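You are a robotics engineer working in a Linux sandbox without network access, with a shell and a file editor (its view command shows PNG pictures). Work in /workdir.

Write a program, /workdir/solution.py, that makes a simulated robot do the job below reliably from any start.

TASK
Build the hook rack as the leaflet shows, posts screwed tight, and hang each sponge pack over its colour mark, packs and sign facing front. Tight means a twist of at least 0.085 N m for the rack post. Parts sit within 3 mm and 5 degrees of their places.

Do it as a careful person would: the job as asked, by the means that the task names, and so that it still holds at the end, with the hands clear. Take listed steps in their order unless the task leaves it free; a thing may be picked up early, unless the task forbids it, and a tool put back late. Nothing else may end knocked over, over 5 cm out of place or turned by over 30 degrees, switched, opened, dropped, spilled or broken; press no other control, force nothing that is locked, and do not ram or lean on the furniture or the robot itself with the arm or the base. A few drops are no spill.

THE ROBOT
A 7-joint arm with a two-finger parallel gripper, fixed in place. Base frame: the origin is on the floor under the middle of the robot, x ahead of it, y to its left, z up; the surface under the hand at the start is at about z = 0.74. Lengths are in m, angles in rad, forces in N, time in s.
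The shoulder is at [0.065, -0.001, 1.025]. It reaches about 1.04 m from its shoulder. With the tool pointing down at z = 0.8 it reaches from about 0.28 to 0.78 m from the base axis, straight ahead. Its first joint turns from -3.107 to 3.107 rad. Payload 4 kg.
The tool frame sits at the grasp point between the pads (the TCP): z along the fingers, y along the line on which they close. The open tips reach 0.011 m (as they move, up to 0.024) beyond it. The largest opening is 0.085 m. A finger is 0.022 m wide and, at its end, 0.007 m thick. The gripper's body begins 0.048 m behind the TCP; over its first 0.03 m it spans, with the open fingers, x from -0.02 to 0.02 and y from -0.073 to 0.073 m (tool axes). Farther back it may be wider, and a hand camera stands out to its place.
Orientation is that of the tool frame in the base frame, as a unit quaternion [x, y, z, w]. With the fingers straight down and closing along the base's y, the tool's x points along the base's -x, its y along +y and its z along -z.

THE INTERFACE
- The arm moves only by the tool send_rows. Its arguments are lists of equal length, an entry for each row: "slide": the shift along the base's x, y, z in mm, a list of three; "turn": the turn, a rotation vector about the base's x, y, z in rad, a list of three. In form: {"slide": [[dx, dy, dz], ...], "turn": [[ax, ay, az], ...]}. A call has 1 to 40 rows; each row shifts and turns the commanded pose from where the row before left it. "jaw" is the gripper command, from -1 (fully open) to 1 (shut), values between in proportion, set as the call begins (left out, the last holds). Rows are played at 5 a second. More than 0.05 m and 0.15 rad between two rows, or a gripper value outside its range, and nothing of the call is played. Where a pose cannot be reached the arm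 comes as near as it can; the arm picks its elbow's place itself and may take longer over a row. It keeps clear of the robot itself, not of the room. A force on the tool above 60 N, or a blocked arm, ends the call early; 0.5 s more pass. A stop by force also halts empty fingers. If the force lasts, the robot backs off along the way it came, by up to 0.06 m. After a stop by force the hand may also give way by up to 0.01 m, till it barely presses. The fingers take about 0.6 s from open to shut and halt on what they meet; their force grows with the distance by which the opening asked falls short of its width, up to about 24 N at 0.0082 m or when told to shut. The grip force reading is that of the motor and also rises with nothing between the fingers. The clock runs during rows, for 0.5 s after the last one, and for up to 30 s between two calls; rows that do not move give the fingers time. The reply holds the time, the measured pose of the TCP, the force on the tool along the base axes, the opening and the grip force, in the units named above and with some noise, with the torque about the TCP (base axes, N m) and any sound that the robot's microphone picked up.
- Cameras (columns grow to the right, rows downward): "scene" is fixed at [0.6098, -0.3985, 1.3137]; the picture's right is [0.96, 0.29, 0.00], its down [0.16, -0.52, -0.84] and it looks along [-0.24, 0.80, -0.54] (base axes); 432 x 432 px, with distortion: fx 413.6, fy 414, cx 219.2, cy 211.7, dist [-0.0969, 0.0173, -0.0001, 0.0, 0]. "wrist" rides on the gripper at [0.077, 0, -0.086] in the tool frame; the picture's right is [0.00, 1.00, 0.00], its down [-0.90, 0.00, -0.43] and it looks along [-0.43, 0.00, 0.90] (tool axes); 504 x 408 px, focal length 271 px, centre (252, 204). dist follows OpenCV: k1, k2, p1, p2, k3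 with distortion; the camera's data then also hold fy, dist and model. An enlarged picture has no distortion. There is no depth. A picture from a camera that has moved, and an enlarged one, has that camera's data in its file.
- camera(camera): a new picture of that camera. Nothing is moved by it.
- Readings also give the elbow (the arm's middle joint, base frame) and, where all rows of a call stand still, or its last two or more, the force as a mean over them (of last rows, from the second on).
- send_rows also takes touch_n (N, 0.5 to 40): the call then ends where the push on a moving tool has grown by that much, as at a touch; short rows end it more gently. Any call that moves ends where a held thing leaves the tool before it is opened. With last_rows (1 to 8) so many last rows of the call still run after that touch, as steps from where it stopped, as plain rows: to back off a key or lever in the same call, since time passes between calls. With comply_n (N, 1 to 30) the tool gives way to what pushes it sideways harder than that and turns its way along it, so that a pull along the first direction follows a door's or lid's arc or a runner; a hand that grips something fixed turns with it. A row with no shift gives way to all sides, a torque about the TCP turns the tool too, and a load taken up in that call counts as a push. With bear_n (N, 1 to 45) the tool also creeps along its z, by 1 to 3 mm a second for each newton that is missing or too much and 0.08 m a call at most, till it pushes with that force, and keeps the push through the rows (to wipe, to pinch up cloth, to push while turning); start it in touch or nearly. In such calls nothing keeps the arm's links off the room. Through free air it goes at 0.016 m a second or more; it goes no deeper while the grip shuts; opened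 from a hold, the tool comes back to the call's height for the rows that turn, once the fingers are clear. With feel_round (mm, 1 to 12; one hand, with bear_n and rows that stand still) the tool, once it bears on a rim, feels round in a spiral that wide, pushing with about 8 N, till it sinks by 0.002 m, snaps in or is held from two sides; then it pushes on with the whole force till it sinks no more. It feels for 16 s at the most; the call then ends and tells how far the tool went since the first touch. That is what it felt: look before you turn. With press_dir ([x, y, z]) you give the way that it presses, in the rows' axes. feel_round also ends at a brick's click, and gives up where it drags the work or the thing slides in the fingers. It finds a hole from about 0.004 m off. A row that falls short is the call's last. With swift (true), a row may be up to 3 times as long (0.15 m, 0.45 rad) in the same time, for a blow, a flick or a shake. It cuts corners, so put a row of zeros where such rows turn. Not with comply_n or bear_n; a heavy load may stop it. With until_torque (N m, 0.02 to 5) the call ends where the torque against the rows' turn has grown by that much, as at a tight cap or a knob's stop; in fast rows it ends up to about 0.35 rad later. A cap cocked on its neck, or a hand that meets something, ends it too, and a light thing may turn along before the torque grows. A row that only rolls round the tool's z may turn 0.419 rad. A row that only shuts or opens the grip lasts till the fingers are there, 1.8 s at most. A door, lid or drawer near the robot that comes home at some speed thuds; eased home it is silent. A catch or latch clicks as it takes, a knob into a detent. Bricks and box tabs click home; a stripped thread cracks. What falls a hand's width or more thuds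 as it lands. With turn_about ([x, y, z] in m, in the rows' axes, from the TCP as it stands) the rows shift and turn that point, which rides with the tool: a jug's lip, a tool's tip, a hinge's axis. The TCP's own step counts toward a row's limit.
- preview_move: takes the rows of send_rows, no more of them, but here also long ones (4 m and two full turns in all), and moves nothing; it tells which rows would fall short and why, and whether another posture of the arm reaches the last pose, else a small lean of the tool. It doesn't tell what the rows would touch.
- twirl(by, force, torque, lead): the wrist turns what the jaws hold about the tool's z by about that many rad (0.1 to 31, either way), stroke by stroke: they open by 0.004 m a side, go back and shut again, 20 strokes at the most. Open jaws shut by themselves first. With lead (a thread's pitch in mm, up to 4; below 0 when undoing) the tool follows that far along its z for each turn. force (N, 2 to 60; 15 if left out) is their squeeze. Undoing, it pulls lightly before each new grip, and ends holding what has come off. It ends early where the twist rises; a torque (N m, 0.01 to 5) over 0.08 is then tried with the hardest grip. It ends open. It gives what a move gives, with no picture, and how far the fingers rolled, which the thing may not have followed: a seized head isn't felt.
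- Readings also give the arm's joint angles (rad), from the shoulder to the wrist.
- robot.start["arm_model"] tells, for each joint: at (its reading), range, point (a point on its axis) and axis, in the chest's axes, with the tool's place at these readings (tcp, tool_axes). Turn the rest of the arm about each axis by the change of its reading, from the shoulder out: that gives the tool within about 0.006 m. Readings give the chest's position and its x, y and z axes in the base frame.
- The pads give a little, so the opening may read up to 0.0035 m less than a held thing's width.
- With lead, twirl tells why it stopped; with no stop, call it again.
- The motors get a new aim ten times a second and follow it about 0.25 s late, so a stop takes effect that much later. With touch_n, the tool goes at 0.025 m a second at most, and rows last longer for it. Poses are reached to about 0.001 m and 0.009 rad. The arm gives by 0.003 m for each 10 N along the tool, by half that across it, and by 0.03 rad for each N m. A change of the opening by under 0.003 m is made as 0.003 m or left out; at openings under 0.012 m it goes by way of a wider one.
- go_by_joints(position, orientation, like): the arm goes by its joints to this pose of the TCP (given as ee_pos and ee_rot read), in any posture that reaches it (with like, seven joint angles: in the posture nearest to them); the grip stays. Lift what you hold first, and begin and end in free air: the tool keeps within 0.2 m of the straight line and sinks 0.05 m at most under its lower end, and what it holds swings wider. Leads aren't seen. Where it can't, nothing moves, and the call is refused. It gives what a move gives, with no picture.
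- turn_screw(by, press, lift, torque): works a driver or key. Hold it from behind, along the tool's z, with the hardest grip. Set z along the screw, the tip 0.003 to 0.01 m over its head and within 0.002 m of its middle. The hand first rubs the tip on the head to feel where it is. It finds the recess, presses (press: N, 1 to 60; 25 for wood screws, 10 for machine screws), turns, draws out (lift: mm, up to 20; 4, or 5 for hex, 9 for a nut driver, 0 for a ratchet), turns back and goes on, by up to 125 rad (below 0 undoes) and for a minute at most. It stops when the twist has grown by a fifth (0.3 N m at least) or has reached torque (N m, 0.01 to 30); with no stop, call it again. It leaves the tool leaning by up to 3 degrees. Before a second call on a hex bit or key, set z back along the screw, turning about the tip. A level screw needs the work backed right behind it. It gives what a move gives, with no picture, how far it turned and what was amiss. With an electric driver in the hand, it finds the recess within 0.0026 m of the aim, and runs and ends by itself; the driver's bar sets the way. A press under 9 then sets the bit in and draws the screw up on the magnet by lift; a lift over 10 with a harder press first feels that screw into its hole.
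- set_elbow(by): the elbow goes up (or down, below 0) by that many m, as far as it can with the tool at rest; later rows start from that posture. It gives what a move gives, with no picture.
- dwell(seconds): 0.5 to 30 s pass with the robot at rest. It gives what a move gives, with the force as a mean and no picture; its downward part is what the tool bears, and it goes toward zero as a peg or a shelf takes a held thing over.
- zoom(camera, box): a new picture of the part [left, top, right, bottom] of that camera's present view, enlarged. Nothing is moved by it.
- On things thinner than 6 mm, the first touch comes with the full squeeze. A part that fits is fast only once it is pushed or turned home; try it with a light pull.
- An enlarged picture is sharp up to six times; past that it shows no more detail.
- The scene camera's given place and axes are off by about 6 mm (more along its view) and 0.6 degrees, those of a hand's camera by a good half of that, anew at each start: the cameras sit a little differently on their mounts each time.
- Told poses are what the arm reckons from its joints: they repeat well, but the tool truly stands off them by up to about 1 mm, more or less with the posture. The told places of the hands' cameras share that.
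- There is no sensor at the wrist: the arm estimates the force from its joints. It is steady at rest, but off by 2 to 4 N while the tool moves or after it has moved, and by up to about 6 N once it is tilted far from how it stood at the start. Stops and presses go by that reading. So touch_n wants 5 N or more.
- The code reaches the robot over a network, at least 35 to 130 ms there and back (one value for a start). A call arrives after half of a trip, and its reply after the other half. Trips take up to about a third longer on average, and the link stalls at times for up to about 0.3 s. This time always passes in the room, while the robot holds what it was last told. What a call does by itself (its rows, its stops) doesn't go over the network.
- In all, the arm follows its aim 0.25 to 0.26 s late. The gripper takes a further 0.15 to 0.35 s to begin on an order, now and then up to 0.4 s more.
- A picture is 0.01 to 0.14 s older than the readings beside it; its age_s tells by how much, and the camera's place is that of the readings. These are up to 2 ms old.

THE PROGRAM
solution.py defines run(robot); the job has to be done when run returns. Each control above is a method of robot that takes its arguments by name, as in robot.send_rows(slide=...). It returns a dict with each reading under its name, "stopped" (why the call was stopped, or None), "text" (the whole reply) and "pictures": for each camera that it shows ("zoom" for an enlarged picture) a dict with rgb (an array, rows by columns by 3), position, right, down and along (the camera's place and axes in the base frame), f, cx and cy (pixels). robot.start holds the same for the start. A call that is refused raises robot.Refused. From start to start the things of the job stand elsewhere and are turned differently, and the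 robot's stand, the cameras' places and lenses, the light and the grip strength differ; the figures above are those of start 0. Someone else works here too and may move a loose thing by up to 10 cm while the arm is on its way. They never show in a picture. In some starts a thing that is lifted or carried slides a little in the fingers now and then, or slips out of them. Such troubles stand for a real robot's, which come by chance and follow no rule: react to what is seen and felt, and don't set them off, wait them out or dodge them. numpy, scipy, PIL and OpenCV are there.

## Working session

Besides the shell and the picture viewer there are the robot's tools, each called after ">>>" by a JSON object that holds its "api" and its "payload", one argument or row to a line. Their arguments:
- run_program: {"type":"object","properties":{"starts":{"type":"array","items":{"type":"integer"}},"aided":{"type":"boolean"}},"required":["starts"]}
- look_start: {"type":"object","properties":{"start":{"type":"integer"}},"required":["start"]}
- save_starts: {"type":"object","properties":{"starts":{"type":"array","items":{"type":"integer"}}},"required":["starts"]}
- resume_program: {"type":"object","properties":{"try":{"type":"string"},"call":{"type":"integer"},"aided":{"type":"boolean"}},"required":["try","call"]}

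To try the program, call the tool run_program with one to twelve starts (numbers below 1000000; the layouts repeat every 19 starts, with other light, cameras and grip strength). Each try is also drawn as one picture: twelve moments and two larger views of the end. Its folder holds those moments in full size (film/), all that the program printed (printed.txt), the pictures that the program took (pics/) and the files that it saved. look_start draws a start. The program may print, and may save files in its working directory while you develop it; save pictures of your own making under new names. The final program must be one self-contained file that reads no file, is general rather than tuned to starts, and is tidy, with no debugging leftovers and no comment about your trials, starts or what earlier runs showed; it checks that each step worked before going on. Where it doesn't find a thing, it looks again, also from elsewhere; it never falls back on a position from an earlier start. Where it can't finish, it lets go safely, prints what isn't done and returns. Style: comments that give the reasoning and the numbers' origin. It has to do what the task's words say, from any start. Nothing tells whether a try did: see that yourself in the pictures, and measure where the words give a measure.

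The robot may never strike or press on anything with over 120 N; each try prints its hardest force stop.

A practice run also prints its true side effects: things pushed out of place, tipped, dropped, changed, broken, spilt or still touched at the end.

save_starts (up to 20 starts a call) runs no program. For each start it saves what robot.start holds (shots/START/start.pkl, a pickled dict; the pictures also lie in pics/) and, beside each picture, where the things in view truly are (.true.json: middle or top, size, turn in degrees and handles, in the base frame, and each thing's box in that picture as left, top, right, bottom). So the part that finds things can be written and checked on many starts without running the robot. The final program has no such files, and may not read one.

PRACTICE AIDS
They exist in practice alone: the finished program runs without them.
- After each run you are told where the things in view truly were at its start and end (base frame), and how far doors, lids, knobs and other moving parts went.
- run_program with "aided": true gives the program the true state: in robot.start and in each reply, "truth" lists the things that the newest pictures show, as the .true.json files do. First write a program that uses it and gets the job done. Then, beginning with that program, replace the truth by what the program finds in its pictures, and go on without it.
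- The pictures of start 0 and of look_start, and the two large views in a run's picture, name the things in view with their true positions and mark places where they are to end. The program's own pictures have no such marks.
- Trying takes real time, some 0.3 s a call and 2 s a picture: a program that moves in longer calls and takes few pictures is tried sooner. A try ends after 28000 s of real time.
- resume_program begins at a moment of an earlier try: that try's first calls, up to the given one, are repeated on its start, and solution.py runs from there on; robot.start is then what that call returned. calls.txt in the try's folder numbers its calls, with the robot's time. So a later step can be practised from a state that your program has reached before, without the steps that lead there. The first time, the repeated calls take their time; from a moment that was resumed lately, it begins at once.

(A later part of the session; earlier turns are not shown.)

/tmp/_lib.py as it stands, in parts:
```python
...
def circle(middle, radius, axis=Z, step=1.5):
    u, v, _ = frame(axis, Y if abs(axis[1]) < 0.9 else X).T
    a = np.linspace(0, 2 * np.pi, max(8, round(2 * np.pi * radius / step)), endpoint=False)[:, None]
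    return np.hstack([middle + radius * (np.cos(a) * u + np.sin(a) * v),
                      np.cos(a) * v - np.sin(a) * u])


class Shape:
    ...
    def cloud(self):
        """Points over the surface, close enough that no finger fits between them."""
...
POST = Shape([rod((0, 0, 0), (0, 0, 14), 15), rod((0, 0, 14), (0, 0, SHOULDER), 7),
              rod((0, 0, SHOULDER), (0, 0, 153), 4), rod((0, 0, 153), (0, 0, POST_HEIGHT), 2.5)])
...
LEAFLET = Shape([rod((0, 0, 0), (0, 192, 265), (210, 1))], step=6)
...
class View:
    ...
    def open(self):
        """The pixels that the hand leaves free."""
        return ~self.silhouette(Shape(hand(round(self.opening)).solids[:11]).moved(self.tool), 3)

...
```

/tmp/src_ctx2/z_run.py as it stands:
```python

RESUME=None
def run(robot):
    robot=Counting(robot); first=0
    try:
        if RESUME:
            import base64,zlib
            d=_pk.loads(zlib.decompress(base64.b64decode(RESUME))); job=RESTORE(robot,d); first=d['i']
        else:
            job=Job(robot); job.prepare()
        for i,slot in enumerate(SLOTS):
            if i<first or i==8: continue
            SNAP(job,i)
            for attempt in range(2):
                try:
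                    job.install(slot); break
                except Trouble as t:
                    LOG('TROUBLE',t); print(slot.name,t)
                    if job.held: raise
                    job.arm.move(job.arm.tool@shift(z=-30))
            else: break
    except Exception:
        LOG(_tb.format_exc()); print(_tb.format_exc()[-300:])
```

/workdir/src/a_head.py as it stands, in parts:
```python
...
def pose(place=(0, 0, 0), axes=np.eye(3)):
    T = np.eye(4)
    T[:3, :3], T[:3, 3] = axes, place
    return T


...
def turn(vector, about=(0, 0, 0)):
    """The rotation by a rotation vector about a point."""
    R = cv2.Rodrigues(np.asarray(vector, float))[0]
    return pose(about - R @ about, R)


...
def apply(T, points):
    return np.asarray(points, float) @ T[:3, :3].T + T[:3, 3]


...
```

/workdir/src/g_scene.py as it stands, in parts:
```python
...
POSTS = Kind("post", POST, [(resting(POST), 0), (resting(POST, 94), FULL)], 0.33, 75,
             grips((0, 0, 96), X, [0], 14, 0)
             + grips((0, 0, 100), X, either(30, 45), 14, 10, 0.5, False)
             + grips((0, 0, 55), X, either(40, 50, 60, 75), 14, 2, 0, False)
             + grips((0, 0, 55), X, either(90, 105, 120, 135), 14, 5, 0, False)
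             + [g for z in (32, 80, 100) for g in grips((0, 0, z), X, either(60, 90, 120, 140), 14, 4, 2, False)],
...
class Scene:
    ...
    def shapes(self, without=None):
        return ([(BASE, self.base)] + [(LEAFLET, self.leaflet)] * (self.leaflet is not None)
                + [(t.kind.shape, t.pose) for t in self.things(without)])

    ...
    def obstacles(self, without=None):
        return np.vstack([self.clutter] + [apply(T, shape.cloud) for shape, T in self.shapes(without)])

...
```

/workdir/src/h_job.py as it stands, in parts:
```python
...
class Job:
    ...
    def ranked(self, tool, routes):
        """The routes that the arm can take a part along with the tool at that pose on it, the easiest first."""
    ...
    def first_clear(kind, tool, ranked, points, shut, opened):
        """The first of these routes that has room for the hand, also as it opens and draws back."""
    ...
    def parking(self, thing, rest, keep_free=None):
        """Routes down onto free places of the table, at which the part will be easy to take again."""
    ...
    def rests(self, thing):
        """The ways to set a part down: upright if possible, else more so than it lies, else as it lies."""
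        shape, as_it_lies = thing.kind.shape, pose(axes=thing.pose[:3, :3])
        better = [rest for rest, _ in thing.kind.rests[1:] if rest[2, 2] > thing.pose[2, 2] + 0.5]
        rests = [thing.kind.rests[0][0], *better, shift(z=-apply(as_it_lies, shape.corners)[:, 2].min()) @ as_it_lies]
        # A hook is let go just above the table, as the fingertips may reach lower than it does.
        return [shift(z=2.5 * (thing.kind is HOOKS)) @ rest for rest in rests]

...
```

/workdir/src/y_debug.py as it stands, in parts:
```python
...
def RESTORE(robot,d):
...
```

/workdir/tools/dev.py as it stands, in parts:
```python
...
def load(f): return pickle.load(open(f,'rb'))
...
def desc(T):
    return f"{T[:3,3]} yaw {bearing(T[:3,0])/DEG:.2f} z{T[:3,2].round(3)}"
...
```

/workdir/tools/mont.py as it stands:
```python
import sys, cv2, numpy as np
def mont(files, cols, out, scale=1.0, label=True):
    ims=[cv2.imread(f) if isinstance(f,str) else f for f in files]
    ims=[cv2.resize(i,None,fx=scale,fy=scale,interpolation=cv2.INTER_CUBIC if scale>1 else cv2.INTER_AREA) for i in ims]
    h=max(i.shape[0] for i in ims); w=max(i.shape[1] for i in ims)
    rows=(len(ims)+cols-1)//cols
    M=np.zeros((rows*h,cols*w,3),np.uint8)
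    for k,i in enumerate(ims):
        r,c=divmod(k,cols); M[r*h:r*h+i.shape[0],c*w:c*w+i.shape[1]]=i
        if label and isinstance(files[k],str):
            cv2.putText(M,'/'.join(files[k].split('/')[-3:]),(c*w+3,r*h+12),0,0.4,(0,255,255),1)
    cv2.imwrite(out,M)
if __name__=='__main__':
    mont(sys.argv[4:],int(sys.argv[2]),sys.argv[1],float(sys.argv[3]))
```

```bash
cd /workdir && sed -n 341,680p src/h_job.py; cat src/y_debug.py src/z_run.py
```

```text
        chosen = []
        for i in np.argsort([np.linalg.norm(spot - thing.middle) / 20 - r for spot, r in zip(spots, room)])[:200]:
            if all(np.linalg.norm(spots[i] - other) > 45 for other in chosen) and len(chosen) < 12:
                chosen.append(spots[i])
        yaws = [0] if kind is POSTS and rest[2, 2] > 0.9 else np.arange(12) * FULL / 12
        places = [pose(spot) @ turn(Z * yaw) @ rest for spot in chosen for yaw in yaws]
        low = points[points[:, 2] < TABLE + 20]
        # Grips with which the part can later be stood upright, or else be turned from its back on its side.
        onward = [(turn(Z * spin) @ grip.take, grip.gap) for grip in kind.grips for spin in kind.spins
                  if grip.tool[2, 2] < -0.64 or rest[2, 2] < -0.5]

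        def handy(P):
            return any(T[2, 2] < -0.6 and arm.strain(T) < 0.5 and clearance(points, hand(round(gap)), T) > 2.5
                       for T, gap in ((P @ tool, gap) for tool, gap in onward))

        return [[shift(z=25) @ P, P] for P in places
                if self.scene.on_table(apply(P, kind.shape.corners)).all()
                and clearance(points, kind.shape, shift(z=16) @ P) > 15
                and kind.shape.distance(apply(inv(P), low)).min() > 12 and handy(P)]

    def rests(self, thing):
        """The ways to set a part down: upright if possible, else more so than it lies, else as it lies."""
        shape, as_it_lies = thing.kind.shape, pose(axes=thing.pose[:3, :3])
        better = [rest for rest, _ in thing.kind.rests[1:] if rest[2, 2] > thing.pose[2, 2] + 0.5]
        rests = [thing.kind.rests[0][0], *better, shift(z=-apply(as_it_lies, shape.corners)[:, 2].min()) @ as_it_lies]
        # A hook is let go just above the table, as the fingertips may reach lower than it does.
        return [shift(z=2.5 * (thing.kind is HOOKS)) @ rest for rest in rests]

    # ------------------------------------------------------------ handling a part

    def squeeze(self):
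        """The opening to ask for. A pack is a light carton: 4 mm under its width gives about 7 N."""
        return self.grip.width - 4 if self.held.kind is PACKS else 0

    def holding(self):
        return self.held is not None and self.squeeze() + 1.5 < self.arm.opening < self.grip.width + 3

    def pick(self, thing, grip, start):
        arm, kind = self.arm, thing.kind
        grip.cost += 0.5  # so that another grip gets its turn if this one keeps failing
        arm.jaws(grip.gap)
        self.reach(arm.drawn_back(start @ grip.take, kind.back))
        for back, speed in ((15, 10), (0, 4)):
            # The part may have been moved since it was last seen.
            view = arm.close_up(apply(start, kind.shape.corners))
            others = self.scene.others(thing)
            if len(view.edges(kind.shape, start, others)) > 30:  # else the fingers hide it
                start, score = fit(kind.shape, start, [view], (1.5, 1.5, 0.2, 0.1, 0.1, 1), (2, 1, 0.5), others)
                LOG('hover', back, desc(start), round(score, 2))
                if score < 0.65 * kind.sure:
                    raise Trouble(f"the {kind.name} isn't where it was")
            self.move(start @ grip.take @ shift(z=-back), speed, touch_n=8)
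        self.held, self.grip, self.hold = thing, grip, inv(grip.tool)
        arm.jaws(self.squeeze())
        LOG('closed', arm.opening, arm.reply['grasp_force'], arm.force)
        if not self.holding() or arm.opening < grip.width - 4:
            self.held = None
            arm.jaws(grip.gap)
            raise Trouble(f"the fingers didn't close on the {kind.name}")
        grip.cost -= 0.5

    def carry(self, P):
        """Lift the held part, see how it lies in the fingers, and take it to a pose."""
        self.move(shift(z=30) @ self.arm.tool, 8)
        self.measure_hold()
        self.reach(P @ inv(self.hold))

    def measure_hold(self):
        """See how the part lies in the fingers now.

        Between flat pads it can only slide down and swivel. That matters, as one view tells little of depth.
        """
        arm, kind = self.arm, self.held.kind
        if not self.holding():
            raise Trouble(f"the {kind.name} has slipped out of the fingers")
        T = arm.tool @ self.hold
        view = arm.close_up(apply(T, kind.shape.corners))
        pads, closing = apply(arm.tool, (0, 0, fingertip(arm.opening) - 8)), arm.tool[:3, 1]
        axes = frame(closing, 0.05 * arm.tool[:3, 2] - Z)
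        guesses = [pose(slide * axes[:, 1]) @ turn(closing * swivel * DEG, pads) @ T
                   for slide in (0, 4, 8) for swivel in (0, -5, 5)]
        T, score = best_fit(kind.shape, guesses, [view], (0.25, 3, 0.3, 0.5, 0.5, 4), (3, 1.5, 0.7, 0.4),
                            self.scene.others(self.held), axes, pads)
        D = inv(arm.tool) @ T @ self.grip.tool  #DBG
        LOG('hold', apply(D, Z * (fingertip(arm.opening) - 8)) - Z * (fingertip(arm.opening) - 8), rotvec(D) / DEG, round(score, 2))
        if score < 0.65 * kind.sure:
            raise Trouble(f"the {kind.name} doesn't lie in the fingers as it should")
        self.hold = inv(arm.tool) @ T
        return view

    def follow(self, route, force=7):
        """Take the held part slowly along a route, up to a touch. Gives the tool poses that it passed."""
        arm = self.arm
        tools = [arm.tool] + [P @ inv(self.hold) for P in route]
        poses = [T for a, b in zip(tools, tools[1:]) for T in glide(a, b, 3)]
        arm.play(poses, touch_n=force)
        return poses[:1 + np.argmin([np.linalg.norm((T - arm.tool)[:3, 3]) for T in poses])]

    def let_go(self):
        arm, thing = self.arm, self.held
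        thing.pose, self.held = arm.tool @ self.hold, None
        arm.jaws(self.grip.width + RELEASE)
        self.move(arm.drawn_back(arm.tool, thing.kind.back), 8)

    def set_down(self, route):
        """Lower the held part onto the table. The route's end is aimed past, as only a touch is sure."""
        self.measure_hold()
        self.follow([route[0], shift(z=-0.5) @ route[-1]], 5)
        self.let_go()

    def park(self, thing, keep_free=None):
        """Move a part to a free place, for when it is in the way or no grip takes it straight to its slot."""
        for rest in self.rests(thing):
            plan = self.plan(thing, self.parking(thing, rest, keep_free), False)
            if plan:
                grip, start, route = plan
                self.pick(thing, grip, start)
                self.carry(route[0])
                thing.score = 1.0  # the first choice among its like from now on
                self.set_down(route)
                return True
        thing.snags += 1
        return False

    def clear_round(self, points, within, without=None):
        """Park the loose part that lies nearest to some points. Tells whether there was one, and it has gone."""
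        thing = self.scene.neighbour(points, within, without)
        return thing is not None and (not self.confirm(thing, False) or self.park(thing, points))

    def free_hand(self):
        """Leave the hand empty and clear after a setback."""
        arm, thing = self.arm, self.held
        if self.holding():
            tool, points = inv(self.hold), self.scene.obstacles(thing)
            for rest in self.rests(thing):
                routes = [[P @ turn(Z * spin) for P in route]
                          for route in self.parking(thing, rest) for spin in thing.kind.spins]
                _, route = self.first_clear(thing.kind, tool, self.ranked(tool, routes), points,
                                            arm.opening, arm.opening + RELEASE)
                if route:
                    self.reach(route[0] @ tool)
                    break
            self.follow([shift(z=TABLE - arm.tool[2, 3]) @ arm.tool @ self.hold], 5)
            return self.let_go()
        if thing:  # it has dropped, so it is first looked for on the table below
            T = arm.tool @ self.hold
            self.held, thing.pose = None, pose((*T[:2, 3], TABLE)) @ turn(Z * bearing(T[:3, 0])) @ thing.kind.rests[0][0]
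            thing.faced, thing.score = not thing.kind.front, 0.0
            arm.jaws(self.grip.gap)
        arm.move(arm.drawn_back(arm.tool, 60), 10)

    def regain(self):
        """Find the parts that have dropped or fallen off, before the hand comes near them unawares."""
        scene = self.scene
        for thing in [t for t in scene.loose if t.score < 0.5 * t.kind.sure]:
            if thing in scene.loose:
                self.confirm(thing, True)
        if not scene.complete:
            self.hunt(self.setbacks)

    # ------------------------------------------------------------ fitting a part

    def farthest_stud(self, base):
        return max(np.linalg.norm((apply(base, (*stud, 0)) - self.arm.shoulder)[:2]) for stud in STUDS)

    def fetch_base(self):
        """Draw the base nearer, by as little as lets the upright hand reach over both studs with ease."""
        arm, scene = self.arm, self.scene
        # Two fingertips behind its far edge steer it like a wheelbarrow.
        far = np.sign((scene.base[:3, 3] - arm.shoulder) @ scene.base[:3, 1])
        goals = [scene.base @ turn(Z * yaw * DEG / 2) @ shift(y=-far * way) @ turn(Z * yaw * DEG / 2)
                 for way in range(10, 47, 4) for yaw in sorted(range(-12, 13, 2), key=abs)]
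        goal = min(goals, key=lambda B: max(self.farthest_stud(B), REACH - 30))
        for _ in range(4):
            self.clear_round(apply(goal, BASE.cloud), 12)
        if scene.neighbour(apply(goal, BASE.cloud), 3, None):
            raise Trouble("a part lies in the base's way")
        arm.jaws(70)
        points = scene.obstacles()
        tools = [pose((0, far * (BASE.corners[:, 1].max() + 11), 3), frame(turn(X * far * lean * DEG)[:3, :3] @ -Z, side * X))
                 @ shift(z=-fingertip(70)) for lean in (0, 6, 12, 18) for side in (1, -1)]
        behind = scene.base @ shift(y=far * 8)
        tool = min(tools, key=lambda T: arm.strain(shift(z=30) @ behind @ T) + abs(arm.posture(behind @ T)[3]) / 5
                   + 9 * (clearance(points, hand(70), behind @ T) < 1))
        self.reach(shift(z=30) @ behind @ tool)
        self.move(behind @ tool, 4, touch_n=8)
        # It takes up to 20 N to slide the base.
        arm.play(glide(arm.tool, scene.base @ tool, 3) + glide(scene.base @ tool, goal @ tool, 3), touch_n=36)
        scene.adrift = True
        self.move(pose(far * 6 * goal[:3, 1]) @ arm.tool, 4)
        self.move(shift(z=30) @ arm.tool, 10)
        self.find_rack()
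        if self.farthest_stud(scene.base) > REACH:
            raise Trouble("the base is still too far away")

    def install(self, slot):
        scene = self.scene
        for _ in range(5):
            thing = self.locate(slot)
            # A part that is on already, but not in its place, needs only the route's last step.
            first = -2 if self.nearly_in(thing, slot) else 0
            route = self.route(slot)[first:]
            plan = self.plan(thing, [route], True)
            if plan:
                break
            # Another part may lie in its slot's way, or it may have to be set down better, or be hemmed in.
            cloud = thing.kind.shape.cloud[::4]
            if not (self.clear_round(np.vstack([apply(P, cloud) for P in route]), 8, thing) or self.park(thing)
                    or self.clear_round(apply(thing.pose, cloud), 60, thing)):
                raise Trouble(f"there is no way to grip the {thing.kind.name}")
        else:
            raise Trouble(f"no grip takes the {thing.kind.name} to its place")
        grip, start, route = plan
        spin = inv(self.route(slot)[-1]) @ route[-1]
        self.pick(thing, grip, start)
        if first:
            self.follow(route[:1], 14)
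        else:
            self.carry(route[0])
        self.insert(slot, first, spin)
        self.let_go()
        scene.loose.remove(thing)
        thing.pose, scene.fitted[slot.name] = self.route(slot)[-1], thing
        whole, close = self.close_ups(thing)
        scene.remeasure_rack(whole, 2)
        if not self.check(slot, close):
            raise Trouble(f"the {slot.name} isn't in its place")

    def insert(self, slot, first, spin):
        """Bring the held part from the start of its route into its slot."""
        arm, thing = self.arm, self.held

        def short_of(P):
            if not self.holding():
                return 0.0  # it may well have dropped into its place, which the check will show
            self.measure_hold()
            return np.linalg.norm((arm.tool @ self.hold - P)[:3, 3])

        for offer in slot.offers:
            view = self.measure_hold()
            thing.pose = arm.tool @ self.hold
            self.scene.remeasure_rack([view, arm.picture()], 1)
            route = [P @ spin for P in self.route(slot, offer)[first:]]
            passed = self.follow(route)
            short = short_of(route[-1])
            LOG('short', round(short, 2), np.linalg.norm((arm.tool - route[-1] @ inv(self.hold))[:3, 3]).round(2), arm.force)
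            # One that is on but rubs is pushed. Pressing on the rings also levels the bar on the posts' shoulders.
            if (slot.kind in (BARS, SIGNS) or short > slot.slack) and short < slot.height - 15 and self.holding():
                self.follow([shift(z=-3) @ route[-1]], PRESS)
                short = short_of(route[-1])
                LOG('pushed', round(short, 2), arm.force)
            if short < slot.slack and (slot.kind is not POSTS or self.screw(short)):
                return
            arm.play(passed[::-1])
        raise Trouble(f"the {slot.name} won't go on")

    def screw(self, short):
        """Screw the held post down by that much. Tells whether it came tight on the plate."""
        arm, start = self.arm, self.arm.tool
        for _ in range(3):  # the thread has about seven turns, and a call makes about four
            stopped = arm.note(self.robot.twirl(by=31, force=20, torque=TWIST, lead=1.25))
            LOG("twirl", arm.reply["time_s"], round(start[2, 3] - arm.tool[2, 3], 2), short, arm.reply["torque"], arm.reply["text"].split("chest axes")[1][54:].replace("\n", "; "))
            if stopped:
                return True
        arm.jaws(0)
        return False

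    def in_place(self, slot, views, margin):
        """Whether the views show a fitted part in its place. Gives that, and the part as measured."""
        scene, thing = self.scene, self.scene.fitted[slot.name]
        place = scene.base @ slot.place @ turn(X * HOOK_SAG * (slot.kind is HOOKS))
        now = thing.remeasured(views, scene.others(thing), closely=True)
        off = now.middle - apply(place, slot.kind.middle)
        turned = (angle_between(now.pose[:3, 2], Z) if slot.kind is POSTS
                  else np.linalg.norm(rotvec(inv(place) @ now.pose)))
        D = inv(place) @ now.pose  #DBG
        LOG('CHECK', slot.name, off @ place[:3, :3], rotvec(D) / DEG, round(np.linalg.norm(off), 1), round(now.score, 2), self.arm.reply['time_s'])
        # A little inside the 3 mm and 5 degrees that are allowed. Heights are harder to measure from above.
        return (now.score > 0.8 * slot.kind.sure / margin and np.hypot(*off[:2]) < 2.6 * margin
                and abs(off[2]) < 3 * margin and turned < 4.4 * DEG * margin), now

    def check(self, slot, views, margin=1.0):
        """Measure a fitted part. If a second look also shows it out of place, it counts as loose again."""
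        scene, thing = self.scene, self.scene.fitted[slot.name]
        hangs = slot.kind in (HOOKS, PACKS)
        # The others have been felt to sit on their pins, whose play is finer than what pictures tell.
        margin = margin if hangs else 2.0
        good, now = self.in_place(slot, views, margin)
        if not good:
            good, now = self.in_place(slot, self.close_ups(thing, extra=True)[1], margin)
        if hangs or not good:
            thing.pose, thing.score = now.pose, now.score
        if not good:
            scene.loose.append(scene.fitted.pop(slot.name))
        return good

    def inspect(self):
        """Look the finished rack over, as later steps may have upset earlier ones."""
        scene, views = self.scene, []
        middle = apply(scene.base, (0, 0, BAR_Z - 20))
        corners = np.vstack([thing.solid.corners for thing in scene.fitted.values()])
        for aside in (-110, 0, 110):
            self.look_from(middle, -90, aside, 230, 20)
            views.append(self.arm.close_up(corners))
        scene.remeasure_rack(views, 1)
        # The parts now hide each other, so they are measured less finely than when they were fitted.
        upset = [slot.name for slot in SLOTS if not self.check(slot, views, 1.25 if slot.kind is PACKS else 1.6)]
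        if upset:
            raise Trouble(f"no longer in place: {', '.join(upset)}")

    def undone(self):
        return [slot for slot in SLOTS if not self.scene or slot.name not in self.scene.fitted]

    def build(self):
        """Do the job, starting afresh from the first open step after each setback. Tells whether it is done."""
        most, last = 0, 0  # the most parts that were fitted yet, and the count of setbacks by then
        while self.setbacks < last + SETBACKS:
            try:
                if self.setbacks:
                    self.free_hand()
                if not self.surveyed:
                    self.prepare()
                if self.scene.adrift:
                    self.find_rack()
                self.regain()
                if not self.scene.fitted and self.farthest_stud(self.scene.base) > REACH:
                    self.fetch_base()
                for slot in self.undone():
                    SNAP(self, SLOTS.index(slot))
                    self.install(slot)
                    if len(self.scene.fitted) > most:
                        most, last = len(self.scene.fitted), self.setbacks
                self.inspect()
                return True
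            except (Trouble, self.robot.Refused) as trouble:
                LOG('TROUBLE', trouble)
                self.setbacks += 1
        return False

import pickle as _pk, traceback as _tb
_ST={'robot':None,'n':0,'truth':[],'views':[]}
INJECT={'post':0.35,'hook':0.45,'pack':0.5,'sign':0.9,'max':7}
_RNG=np.random.default_rng()
def desc(T): return f"{T[:3,3].round(1)} yaw {bearing(T[:3,0])/DEG:.1f} z{T[:3,2].round(3)}"
def LOG(*a):
    np.set_printoptions(precision=2,suppress=True,linewidth=200)
    if _ST['robot'] is None: print(*a)
    else: print(f"[{_ST['n']}]",*a,file=open('log.txt','a'))
def MARK(s): LOG('MARK',s)
def KEEP(view,picture):
    if _ST['robot'] is not None:
        _pk.dump(dict(pic={k:v for k,v in picture.items() if k!='rgb'},jpg=cv2.imencode('.png',picture['rgb'])[1],tool=view.tool,opening=view.opening,mount=inv(view.told)@view.camera),open(f"v{_ST['n']:04d}.pkl",'wb'))
def TRUTH(t): return ''
class Counting:
    def __init__(s,r): s.r=r; s.start=r.start; s.Refused=r.Refused; _ST['robot']=r
    def __getattr__(s,k):
        f=getattr(s.r,k)
        def g(**kw):
            _ST['n']+=1
            job=_ST.get('job')
            if k=='send_rows' and job is not None:
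                if job.held is None: _ST['fuse']=None
                elif _ST.get('fuse') is None:
                    _ST['fuse']=int(_RNG.integers(3,45)) if _RNG.random()<INJECT.get(job.held.kind.name,0) and _ST.get('drops',0)<INJECT.get('max',99) else 10**6
                elif 'touch_n' not in kw or job.held.kind is PACKS:
                    n=len(kw['slide'])
                    if n>_ST['fuse'] and n>3:
                        m=max(1,_ST['fuse']); f(slide=kw['slide'][:m],turn=kw['turn'][:m]); _ST['n']+=1
                        r=f(slide=kw['slide'][m:m+3],turn=kw['turn'][m:m+3],jaw=float(1-(job.grip.width+12)/42.5))
                        _ST['fuse']=10**6; _ST['drops']=_ST.get('drops',0)+1
                        LOG('INJECT',job.held.kind.name,apply(inv(job.scene.base),1000*np.array(r['ee_pos'])).round())
                        return dict(r,stopped='test drop')
                    _ST['fuse']-=n
            return f(**kw)
        return g
def SNAP(job,i):
    K={k.name:k for k,_ in STOCK}
    def th(t): return (t.kind.name,t.pose,t.score,t.colour,t.faced)
    s=job.scene; a=job.arm
    d=dict(n=_ST['n'],i=i,base=s.base,leaflet=s.leaflet,loose=[th(t) for t in s.loose],fitted={k:th(t) for k,t in s.fitted.items()},clutter=s.clutter.astype(np.float16),tc=s.table_colour,marks=job.mark_colours,ground=s.ground,strangers=s.strangers.astype(np.float16),
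           arm={k:getattr(a,k) for k in ('shoulder','upper','fore','wrist','mount','lens')})
    _pk.dump(d,open(f'snap{i}_{job.setbacks}.pkl' if job.setbacks else f'snap{i}.pkl','wb')); LOG('SNAP',i,job.setbacks,'time',a.reply['time_s'])
def RESTORE(robot,d):
    K={k.name:k for k,_ in STOCK}
    def th(x):
        t=Thing(K[x[0]],x[1],x[2]); t.colour=x[3]; t.faced=x[4] if len(x)>4 else t.faced; return t
    job=Job.__new__(Job); a=Arm.__new__(Arm); a.robot=job.robot=robot; a.__dict__.update(d['arm']); job.arm=a
    job.held=job.grip=job.hold=None; job.surveyed=True; job.setbacks=0; _ST['n']=d['n']
    if robot is not None:
        a.note(robot.send_rows(slide=[[0,0,0]],turn=[[0,0,0]])); a.whole=View(robot.camera(camera='wrist')['pictures']['wrist']); a.size=np.array([504,408])
    s=job.scene=Scene(d['base']); s.leaflet=d['leaflet']; s.loose=[th(x) for x in d['loose']]; s.fitted={k:th(x) for k,x in d['fitted'].items()}
    s.clutter=d['clutter'].astype(float); s.table_colour=d['tc']; job.mark_colours=d['marks']
    s.strangers=d.get('strangers',d['clutter']).astype(float)
    if 'ground' in d: s.ground=d['ground']
    else: s.note_ground()
    return job
def REPORT(job):
    job.look_from(apply(job.scene.base,(0,0,100)),-170,0,260,35)
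    r=job.robot.camera(camera='wrist'); T=r.get('truth') or []; job.arm.view(r['pictures']['wrist'])
    b=[t for t in T if t['name']=='hook rack base']
    if not b: return
    B=pose(1000*np.array(b[0]['centre'])-11*Z)@turn(Z*b[0]['yaw']*DEG)
    LOG('TRUE',*[f"{t['name'].split()[-1]}{apply(inv(B),1000*np.array(t['centre'])).round().astype(int).tolist()}y{wrap((t['yaw']-b[0]['yaw'])*DEG)/DEG:.0f}t{t.get('tilt')}".replace(' ','') for t in T if t['name'].split()[-1] in ('hook','pack','sign','bar','post')])

RESUME=None
def run(robot):
    global SETBACKS
    SETBACKS=5
    robot=Counting(robot)
    try:
        if RESUME:
            import base64,zlib
            d=_pk.loads(zlib.decompress(base64.b64decode(RESUME))); job=RESTORE(robot,d)
        else:
            job=Job(robot)
        _ST['job']=job
        print('DONE' if job.build() else ('NOT DONE',job.undone()[0].name if job.undone() else ''))
        SNAP(job,99); REPORT(job)
    except Exception:
        LOG(_tb.format_exc()); print(_tb.format_exc()[-300:])
```

```bash
cd /workdir && cut -c1-220 runs/020_start13/log.txt | sed -n 1,75p
```

```text
[24] mount [-0.02  1.64  2.25] [ 4.62 -0.32  1.53] [518.9 342.9 739.4] yaw -52.3 z[-0.  0.  1.] 0.9230209197275806
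[55] stock sign371,328,766:0.80 bar414,141,748:0.78 pack244,335,784:0.76 pack454,583,784:0.75 pack326,475,784:0.71 post688,217,749:0.63 post806,191,818:0.62 holder597,80,759:0.64 hook581,66,770:0.62 hook611,32,770:0.61 h
[55] SNAP 0 0 time 61.2
[61] close post [805.2 191.4 740. ] yaw 36.9 z[-0. -0.  1.] 0.57 [-0.39  0.15  0.28]
[61] plan post True inf None
[61] plan post False 2.1 (14, 30, array([ 0.  , -0.5 , -0.87]), array([616.6 ,  -0.16,   0.54,   0.28]), array([529.45,  -0.71,   0.54,   1.3 ]))
[64] hover 15 [805.3 191.7 740. ] yaw 111.9 z[-0. -0.  1.] 0.42
[66] hover 0 [804.8 191.8 740. ] yaw 111.9 z[ 0. -0.  1.] 0.4
[68] closed 14.0 25.8 [-3.  -0.3 -1.4]
[70] hold [-4.37 -0.01  8.07] [ 0.09 -0.12  0.05] 0.48
[72] elbow 2.5 [-0.38, 0.846, -0.766, 1.511, 0.407, 0.545, 0.419] [-0.096, 0.717, -0.239, 1.525, -0.374, 0.543, 1.025] [-0.2  0.3  0.4]
[73] hold [-4.65 -0.01  8.67] [ 0.04 -0.09  0.02] 0.45
[83] close post [695.3 140.1 739.9] yaw 133.7 z[-0. -0.  1.] 0.56 [ 0.72 -0.06  0.33]
[83] plan post True 0.02 (14, 30, array([ 0.,  0., -1.]), array([666.49,   0.  ,   1.28,   0.02]), array([638.46,   0.  ,   1.21,   0.07]))
[86] hover 15 [695.3 140.4 739.9] yaw 103.7 z[-0.  0.  1.] 0.58
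[88] hover 0 [695.4 140.3 739.9] yaw 103.7 z[0. 0. 1.] 0.58
[90] closed 14.0 25.7 [-2.1  0.4  0.3]
[92] hold [-0.04  0.28 -0.27] [ 0.05 -0.04 -0.  ] 0.6
[94] hold [-0.17  0.12 -1.26] [-0.04 -0.34 -0.  ] 0.55
[95] rack [-0.34 -0.69 -0.14] 0.16 0.85
[96] stopped [469.8 463.5 877.7] [-0.1  1.2  0.7] 14.0 stopped in row 12: the force on the tool changed by as much as was asked; the commanded po None
[97] hold [ 0.15 -0.06  8.67] [ 0.03 -3.11 -0.01] 0.58
[97] short 4.64 3.59 [-0.1  1.2  0.7]
[98] twirl 215.3 3.3 4.639966294058389 [0.14, -0.51, 0.05] fingers rolled: 15.882; strokes: 6
[99] twirl 275.1 4.7 4.639966294058389 [-0.19, -0.16, -0.02] fingers rolled: 8.57; strokes: 6; stopped: the twist at the wrist rose to the torque asked for
[108] rack [ 0.38  0.32 -0.3 ] -0.09 0.76
[108] CHECK left post [-0.09  0.05  1.13] [ 0.04  0.08 -1.32] 1.1 0.66 290.8
[108] SNAP 1 0 time 290.8
[114] close post [621.5 174.6 756. ] yaw 123.3 z[ 0.84  0.54 -0.08] 0.68 [-0.27  0.33  0.26]
[114] plan post True inf None
[114] plan post False inf None
[114] plan post False inf None
[114] TROUBLE there is no way to grip the post
[115] SNAP 1 1 time 306.5
[121] close post [621.6 174.5 755.6] yaw 123.4 z[ 0.84  0.54 -0.08] 0.66 [ 0.11  0.06 -0.16]
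[121] plan post True inf None
[121] plan post False inf None
[121] plan post False inf None
[121] TROUBLE there is no way to grip the post
[122] SNAP 1 2 time 319.5
[128] close post [621.5 174.5 755.3] yaw 123.5 z[ 0.84  0.54 -0.08] 0.67 [-0.15 -0.03 -0.33]
[128] plan post True inf None
[128] plan post False inf None
[128] plan post False inf None
[128] TROUBLE there is no way to grip the post
[129] SNAP 1 3 time 333.3
[135] close post [621.5 174.6 755.6] yaw 123.7 z[ 0.84  0.54 -0.08] 0.67 [0.02 0.11 0.32]
[135] plan post True inf None
[135] plan post False inf None
[135] plan post False inf None
[135] TROUBLE there is no way to grip the post
[136] SNAP 1 4 time 348.0
[142] close post [621.6 174.4 755.5] yaw 123.8 z[ 0.84  0.54 -0.08] 0.68 [ 0.11 -0.23 -0.06]
[142] plan post True inf None
[142] plan post False inf None
[142] plan post False 2.58 (14, 30, array([ 0., -1., -0.]), array([670.21,  -0.01,   1.24,   0.25]), array([419.87,  -0.17,   0.5 ,  -1.31]))
[145] hover 15 [621.3 174.1 755.4] yaw 122.7 z[ 0.84  0.54 -0.08] 0.5
[147] hover 0 [620.9 174.4 755.5] yaw 122.7 z[ 0.84  0.54 -0.08] 0.62
[149] closed 14.0 25.7 [-1.8  0.6 -2. ]
[151] hold [0.12 0.09 0.66] [-0.02  0.03  0.1 ] 0.65
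[153] INJECT post [106. -85.  92.]
[153] stopped [516.3 206.5 830.8] [-0.1  0.  -1.1] 25.5 test drop None
[153] TROUBLE the arm stopped: test drop
[153] SNAP 99 5 time 379.2
[155] TRUE bar[94,-206,9]y7t0 hook[211,-124,31]y4t3 hook[256,-122,31]y4t3 hook[302,-118,31]y4t3 pack[-223,-69,45]y139t0 pack[-229,97,45]y-15t0 pack[-163,-220,45]y19t0 sign[-79,-125,26]y-173t0 post[174,-81,10]y141t94 post
```

```bash
cd /workdir && cut -c1-220 runs/020_start11/log.txt | sed -n 1,70p; cat tools/dev.py
```

```text
[21] elbow 2.1 [-0.073, 0.949, -0.899, 1.138, 0.084, 1.319, 1.607] [0.204, 0.796, -0.213, 1.154, -0.445, 1.386, 1.955] [-0.3  0.  -0.1]
[31] elbow 1.9 [1.677, 0.908, 0.885, 1.161, -0.044, 1.339, -1.611] [1.438, 0.799, 0.323, 1.148, 0.374, 1.382, -1.897] [ 0.1 -0.1  0.3]
[34] mount [-1.31  2.32 -0.72] [ 0.08 -0.62 -3.16] [482.8 439.5 740. ] yaw -43.0 z[-0.  0.  1.] 0.8740619136326028
[62] elbow 1.5 [0.932, 0.295, -0.826, 1.723, 0.574, 1.059, -1.152] [1.18, 0.234, -0.485, 1.73, 0.443, 1.005, -1.035] [-0.1  0.1  0.2]
[66] stock sign382,375,766:0.73 bar337,328,749:0.67 pack321,652,785:0.70 pack216,500,785:0.69 pack293,546,785:0.67 post671,342,750:0.56 post749,277,750:0.47 holder546,175,760:0.60 hook576,136,771:0.59 hook536,156,771:0.5
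[66] SNAP 0 0 time 87.5
[72] close post [602.6 303.3 755.6] yaw 120.2 z[ 0.87  0.49 -0.08] 0.63 [ 0.07  0.19 -0.24]
[72] plan post True inf None
[72] plan post False inf None
[72] plan post False inf None
[78] close post [794.7 341.  756. ] yaw -35.5 z[-0.58 -0.81 -0.07] 0.49 [-0.02  0.31 -0.2 ]
[78] plan post False 5.92 (14, 22, array([ 0.  , -0.97, -0.26]), array([627.53,   0.1 ,   0.55,  -2.66]), array([641.91,  -1.26,   1.5 ,   2.41]))
[81] hover 15 [795.2 341.  755.8] yaw -36.7 z[-0.58 -0.81 -0.07] 0.55
[83] hover 0 [795.3 341.5 755.8] yaw -36.7 z[-0.58 -0.81 -0.07] 0.66
[85] closed 14.0 36.8 [0.6 0.5 4.1]
[87] hold [ 0.29 -0.23  0.83] [-0.02 -0.07 -0.35] 0.6
[89] INJECT post [235.  70.  86.]
[89] stopped [702.  330.4 826.1] [ 3.6  1.3 -1.2] 25.9 test drop None
[89] TROUBLE the arm stopped: test drop
[101] close post [713.1 388.3 739.4] yaw 0.2 z[0.01 0.1  0.99] 0.11 [ 8.92  5.98 -0.93]
[101] stock sign382,375,766:0.73 bar337,328,749:0.67 pack321,652,785:0.70 pack216,500,785:0.69 pack293,546,785:0.67 holder546,175,760:0.60 hook576,136,771:0.59 hook536,156,771:0.57 hook496,176,771:0.55 post663,357,750:0.
[101] SNAP 0 1 time 173.5
[107] close post [592.  324.8 755.5] yaw 112.2 z[ 0.91  0.42 -0.07] 0.66 [-0.34  0.74 -0.37]
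[107] plan post True inf None
[107] plan post False inf None
[107] plan post False inf None
[113] close post [599.3 325.1 792.9] yaw 111.5 z[ 0.83  0.42 -0.38] 0.21 [ 0.8  -0.6  -1.73]
[113] stock sign382,375,766:0.73 bar337,328,749:0.67 pack321,652,785:0.70 pack216,500,785:0.69 pack293,546,785:0.67 holder546,175,760:0.60 hook576,136,771:0.59 hook536,156,771:0.57 hook496,176,771:0.55 post663,358,749:0.
[119] close post [591.9 325.1 755.8] yaw 113.6 z[ 0.91  0.42 -0.08] 0.65 [-0.3   0.27  0.32]
[119] plan post True inf None
[119] plan post False inf None
[119] plan post False inf None
[119] TROUBLE there is no way to grip the post
[143] elbow 0.9 [-0.271, -0.084, -0.723, 1.984, -0.176, 0.979, 0.433] [-0.271, -0.084, -0.723, 1.984, -0.176, 0.979, 0.433] [ 0.  -0.1  0. ]
[152] stock sign382,375,766:0.75 bar337,328,749:0.72 pack321,652,785:0.70 pack216,500,785:0.66 pack293,547,785:0.63 holder546,175,760:0.72 hook576,136,771:0.55 hook536,156,771:0.49 hook496,176,770:0.54 post663,357,749:0.
[152] SNAP 0 2 time 253.0
[158] close post [878.1 265.8 767.1] yaw -63.6 z[-0.88 -0.45 -0.15] 0.44 [4.11 0.56 0.11]
[158] plan post True inf None
[158] plan post False inf None
[158] plan post False inf None
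[158] TROUBLE there is no way to grip the post
[159] SNAP 0 3 time 284.3
[165] close post [877.3 266.3 769.2] yaw -63.1 z[-0.87 -0.46 -0.19] 0.46 [ 0.41 -0.5  -1.18]
[165] plan post True inf None
[165] plan post False inf None
[165] plan post False inf None
[165] TROUBLE there is no way to grip the post
[166] SNAP 0 4 time 299.7
[172] close post [592.1 325.  755.8] yaw 114.0 z[ 0.91  0.42 -0.08] 0.66 [0.1  0.41 0.59]
[172] plan post True inf None
[172] plan post False inf None
[172] plan post False inf None
[172] TROUBLE there is no way to grip the post
[172] SNAP 99 5 time 305.0
[174] TRUE bar[-30,-181,9]y2t0 hook[190,-184,31]y16t3 hook[232,-172,31]y16t3 hook[275,-159,31]y16t3 pack[-212,-51,45]y33t0 pack[-264,45,45]y21t0 pack[-236,-138,45]y22t0 sign[-30,-116,26]y172t0 post[188,63,10]y160t94 post
import sys,os,glob,pickle,json,time
sys.path.insert(0,'/workdir/tools')
_src=''.join(open(f).read() for f in sorted(glob.glob('/workdir/src/[a-y]_*.py')))
open('/tmp/_lib.py','w').write(_src)
exec(compile(_src,'/tmp/_lib.py','exec'))
from mont import mont
np.set_printoptions(precision=2,suppress=True,linewidth=170)
def load(f): return pickle.load(open(f,'rb'))
def draw(view,items,scale=1,others=None,im=None):
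    im=np.ascontiguousarray(view.rgb[:,:,::-1].astype(np.uint8)) if im is None else im
    im=cv2.resize(im,None,fx=scale,fy=scale,interpolation=cv2.INTER_CUBIC)
    for it in items:
        e=view.edges(it[0],it[1],others)
        for q in view.project(apply(it[1],e[:,:3]))[0]:
            cv2.circle(im,tuple(int(round(((c+.5)*scale-.5)*16)) for c in q),12,it[2] if len(it)>2 else (0,0,255),-1,cv2.LINE_AA,4)
    return im
def desc(T):
    return f"{T[:3,3]} yaw {bearing(T[:3,0])/DEG:.2f} z{T[:3,2].round(3)}"
def dataset(s,run='006'):
    d=load(f'/workdir/runs/{run}_start{s}/data.pkl')
    V={}
    for v in d['views']:
        w=View(v['pic'],tool=v['tool'],opening=v['opening']); V.setdefault(v['tag'],[]).append(w)
    tr={}
    for t in d['start']['truth']+[t for v in d['views'] for t in (v['truth'] or [])]: tr[(t['name'],tuple(t['centre']))]=t
    return V,list(tr.values())
STARTS=(14,0,1,3,5,6,16,17,18)
def kept(run,n):
    d=load(f'/workdir/runs/{run}/v{n:04d}.pkl'); p=dict(d['pic'],rgb=cv2.imdecode(d['jpg'],1))
    return View(p,d['mount'],d['tool'],d['opening'])
def views_of(run,lo,hi,big=None):
    out=[]
    for f in sorted(glob.glob(f'/workdir/runs/{run}/v*.pkl')):
        n=int(f[-8:-4])
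        if lo<=n<=hi:
            v=kept(run,n); v.n=n
            if big is None or (v.rgb.shape[1]>600)==big: out.append(v)
    return out
def crop(v,p,r=70,size=400,items=()):
    q=v.project(np.array(p,float))[0].round().astype(int); k=size/(2*r)
    im=np.pad(v.rgb[:,:,::-1].astype(np.uint8),((600,600),(600,600),(0,0)))
    q=np.clip(q,-500,1100)
    im=cv2.resize(im[q[1]+600-r:q[1]+600+r,q[0]+600-r:q[0]+600+r],(size,size),interpolation=cv2.INTER_CUBIC)
    for it in items:
        for u in v.project(apply(it[1],v.edges(it[0],it[1])[:,:3]))[0]:
            cv2.circle(im,tuple(int(round(((c+.5)*k-.5)*16)) for c in u-q+r),10,it[2] if len(it)>2 else (0,0,255),-1,cv2.LINE_AA,4)
    return im
```

```bash
cd /workdir && cat > /tmp/t1.py <<'E'
exec(open('/workdir/tools/dev.py').read())
def plot(job,fn,extra=()):
    s=job.scene; im=np.full((900,900,3),255,np.uint8)
    def P(p): return (int(800-(p[1]+100)*0.9+60), int(880-(p[0])*0.9))
    for p in s.clutter: cv2.circle(im,P(p),2,(160,160,160),-1)
    for sh,T in s.shapes():
        for p in apply(T,sh.cloud): cv2.circle(im,P(p),1,(0,0,0) if sh is not LEAFLET else (200,220,200),-1)
    h=ConvexHull(s.ground); cv2.polylines(im,[np.array([P(p) for p in s.ground[h.vertices]])],True,(0,150,0),1)
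    cv2.circle(im,P(job.arm.shoulder),6,(0,0,255),-1)
    for pts,c in extra:
        for p in pts: cv2.circle(im,P(p),1,c,-1)
    cv2.imwrite(fn,im); return im
if __name__=='__main__':
  ims=[]
  for run,snap in (('020_start13','snap1_1'),('020_start11','snap0')):
    job=RESTORE(None,load(f'/workdir/runs/{run}/{snap}.pkl'))
    th=[t for t in job.scene.loose if t.kind is POSTS]
    ex=[]
    for t in th:
        print(desc(t.pose))
        pts=job.scene.obstacles(t)
        ok=[]
        for g in POSTS.grips:
            r=job.ranked(g.take,[[t.pose@turn(Z*s)] for s in POSTS.spins])
            c,st=job.first_clear(POSTS,g.take,r,pts,g.width,g.gap)
            if st: ok.append((round(c+g.cost,1),g.tool[2,3].round(),g.tool[2,2].round(2)))
        print('grips',len(ok),sorted(ok)[:8])
        for rest in job.rests(t):
            r=job.parking(t,rest); print('parking',len(r))
            ex+=[(apply(x[-1],POST.cloud[::9]),(255,0,0)) for x in r]
    ims.append(plot(job,'/tmp/x.png',ex))
  cv2.imwrite('/workdir/view/a.png',np.hstack(ims))
E
python /tmp/t1.py
```

```text
[621.46 174.59 755.98] yaw 123.29 z[ 0.84  0.54 -0.08]
grips 36 [(np.float64(2.3), np.float64(55.0), np.float64(-0.0)), (np.float64(2.3), np.float64(55.0), np.float64(-0.0)), (np.float64(2.7), np.float64(50.0), np.float64(0.26)), (np.float64(2.7), np.float64(50.0), np.float64(0.26)), (np.float64(3.0), np.float64(55.0), np.float64(-0.0)), (np.float64(3.0), np.float64(55.0), np.float64(-0.0)), (np.float64(3.4), np.float64(50.0), np.float64(0.26)), (np.float64(3.4), np.float64(50.0), np.float64(0.26))]
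parking 10
parking 0
[602.78 302.73 755.87] yaw 119.95 z[ 0.86  0.5  -0.08]
grips 32 [(np.float64(2.7), np.float64(50.0), np.float64(0.26)), (np.float64(2.7), np.float64(50.0), np.float64(0.26)), (np.float64(2.9), np.float64(55.0), np.float64(-0.0)), (np.float64(2.9), np.float64(55.0), np.float64(-0.0)), (np.float64(3.3), np.float64(50.0), np.float64(0.26)), (np.float64(3.3), np.float64(50.0), np.float64(0.26)), (np.float64(3.6), np.float64(55.0), np.float64(-0.0)), (np.float64(3.6), np.float64(55.0), np.float64(-0.0))]
parking 6
parking 0
[794.72 340.73 756.05] yaw -35.47 z[-0.58 -0.81 -0.07]
grips 16 [(np.float64(2.8), np.float64(61.0), np.float64(-0.26)), (np.float64(2.8), np.float64(61.0), np.float64(-0.26)), (np.float64(3.5), np.float64(55.0), np.float64(-0.0)), (np.float64(3.5), np.float64(55.0), np.float64(-0.0)), (np.float64(3.8), np.float64(61.0), np.float64(-0.26)), (np.float64(3.8), np.float64(61.0), np.float64(-0.26)), (np.float64(4.7), np.float64(55.0), np.float64(-0.0)), (np.float64(4.7), np.float64(55.0), np.float64(-0.0))]
parking 5
parking 0
```

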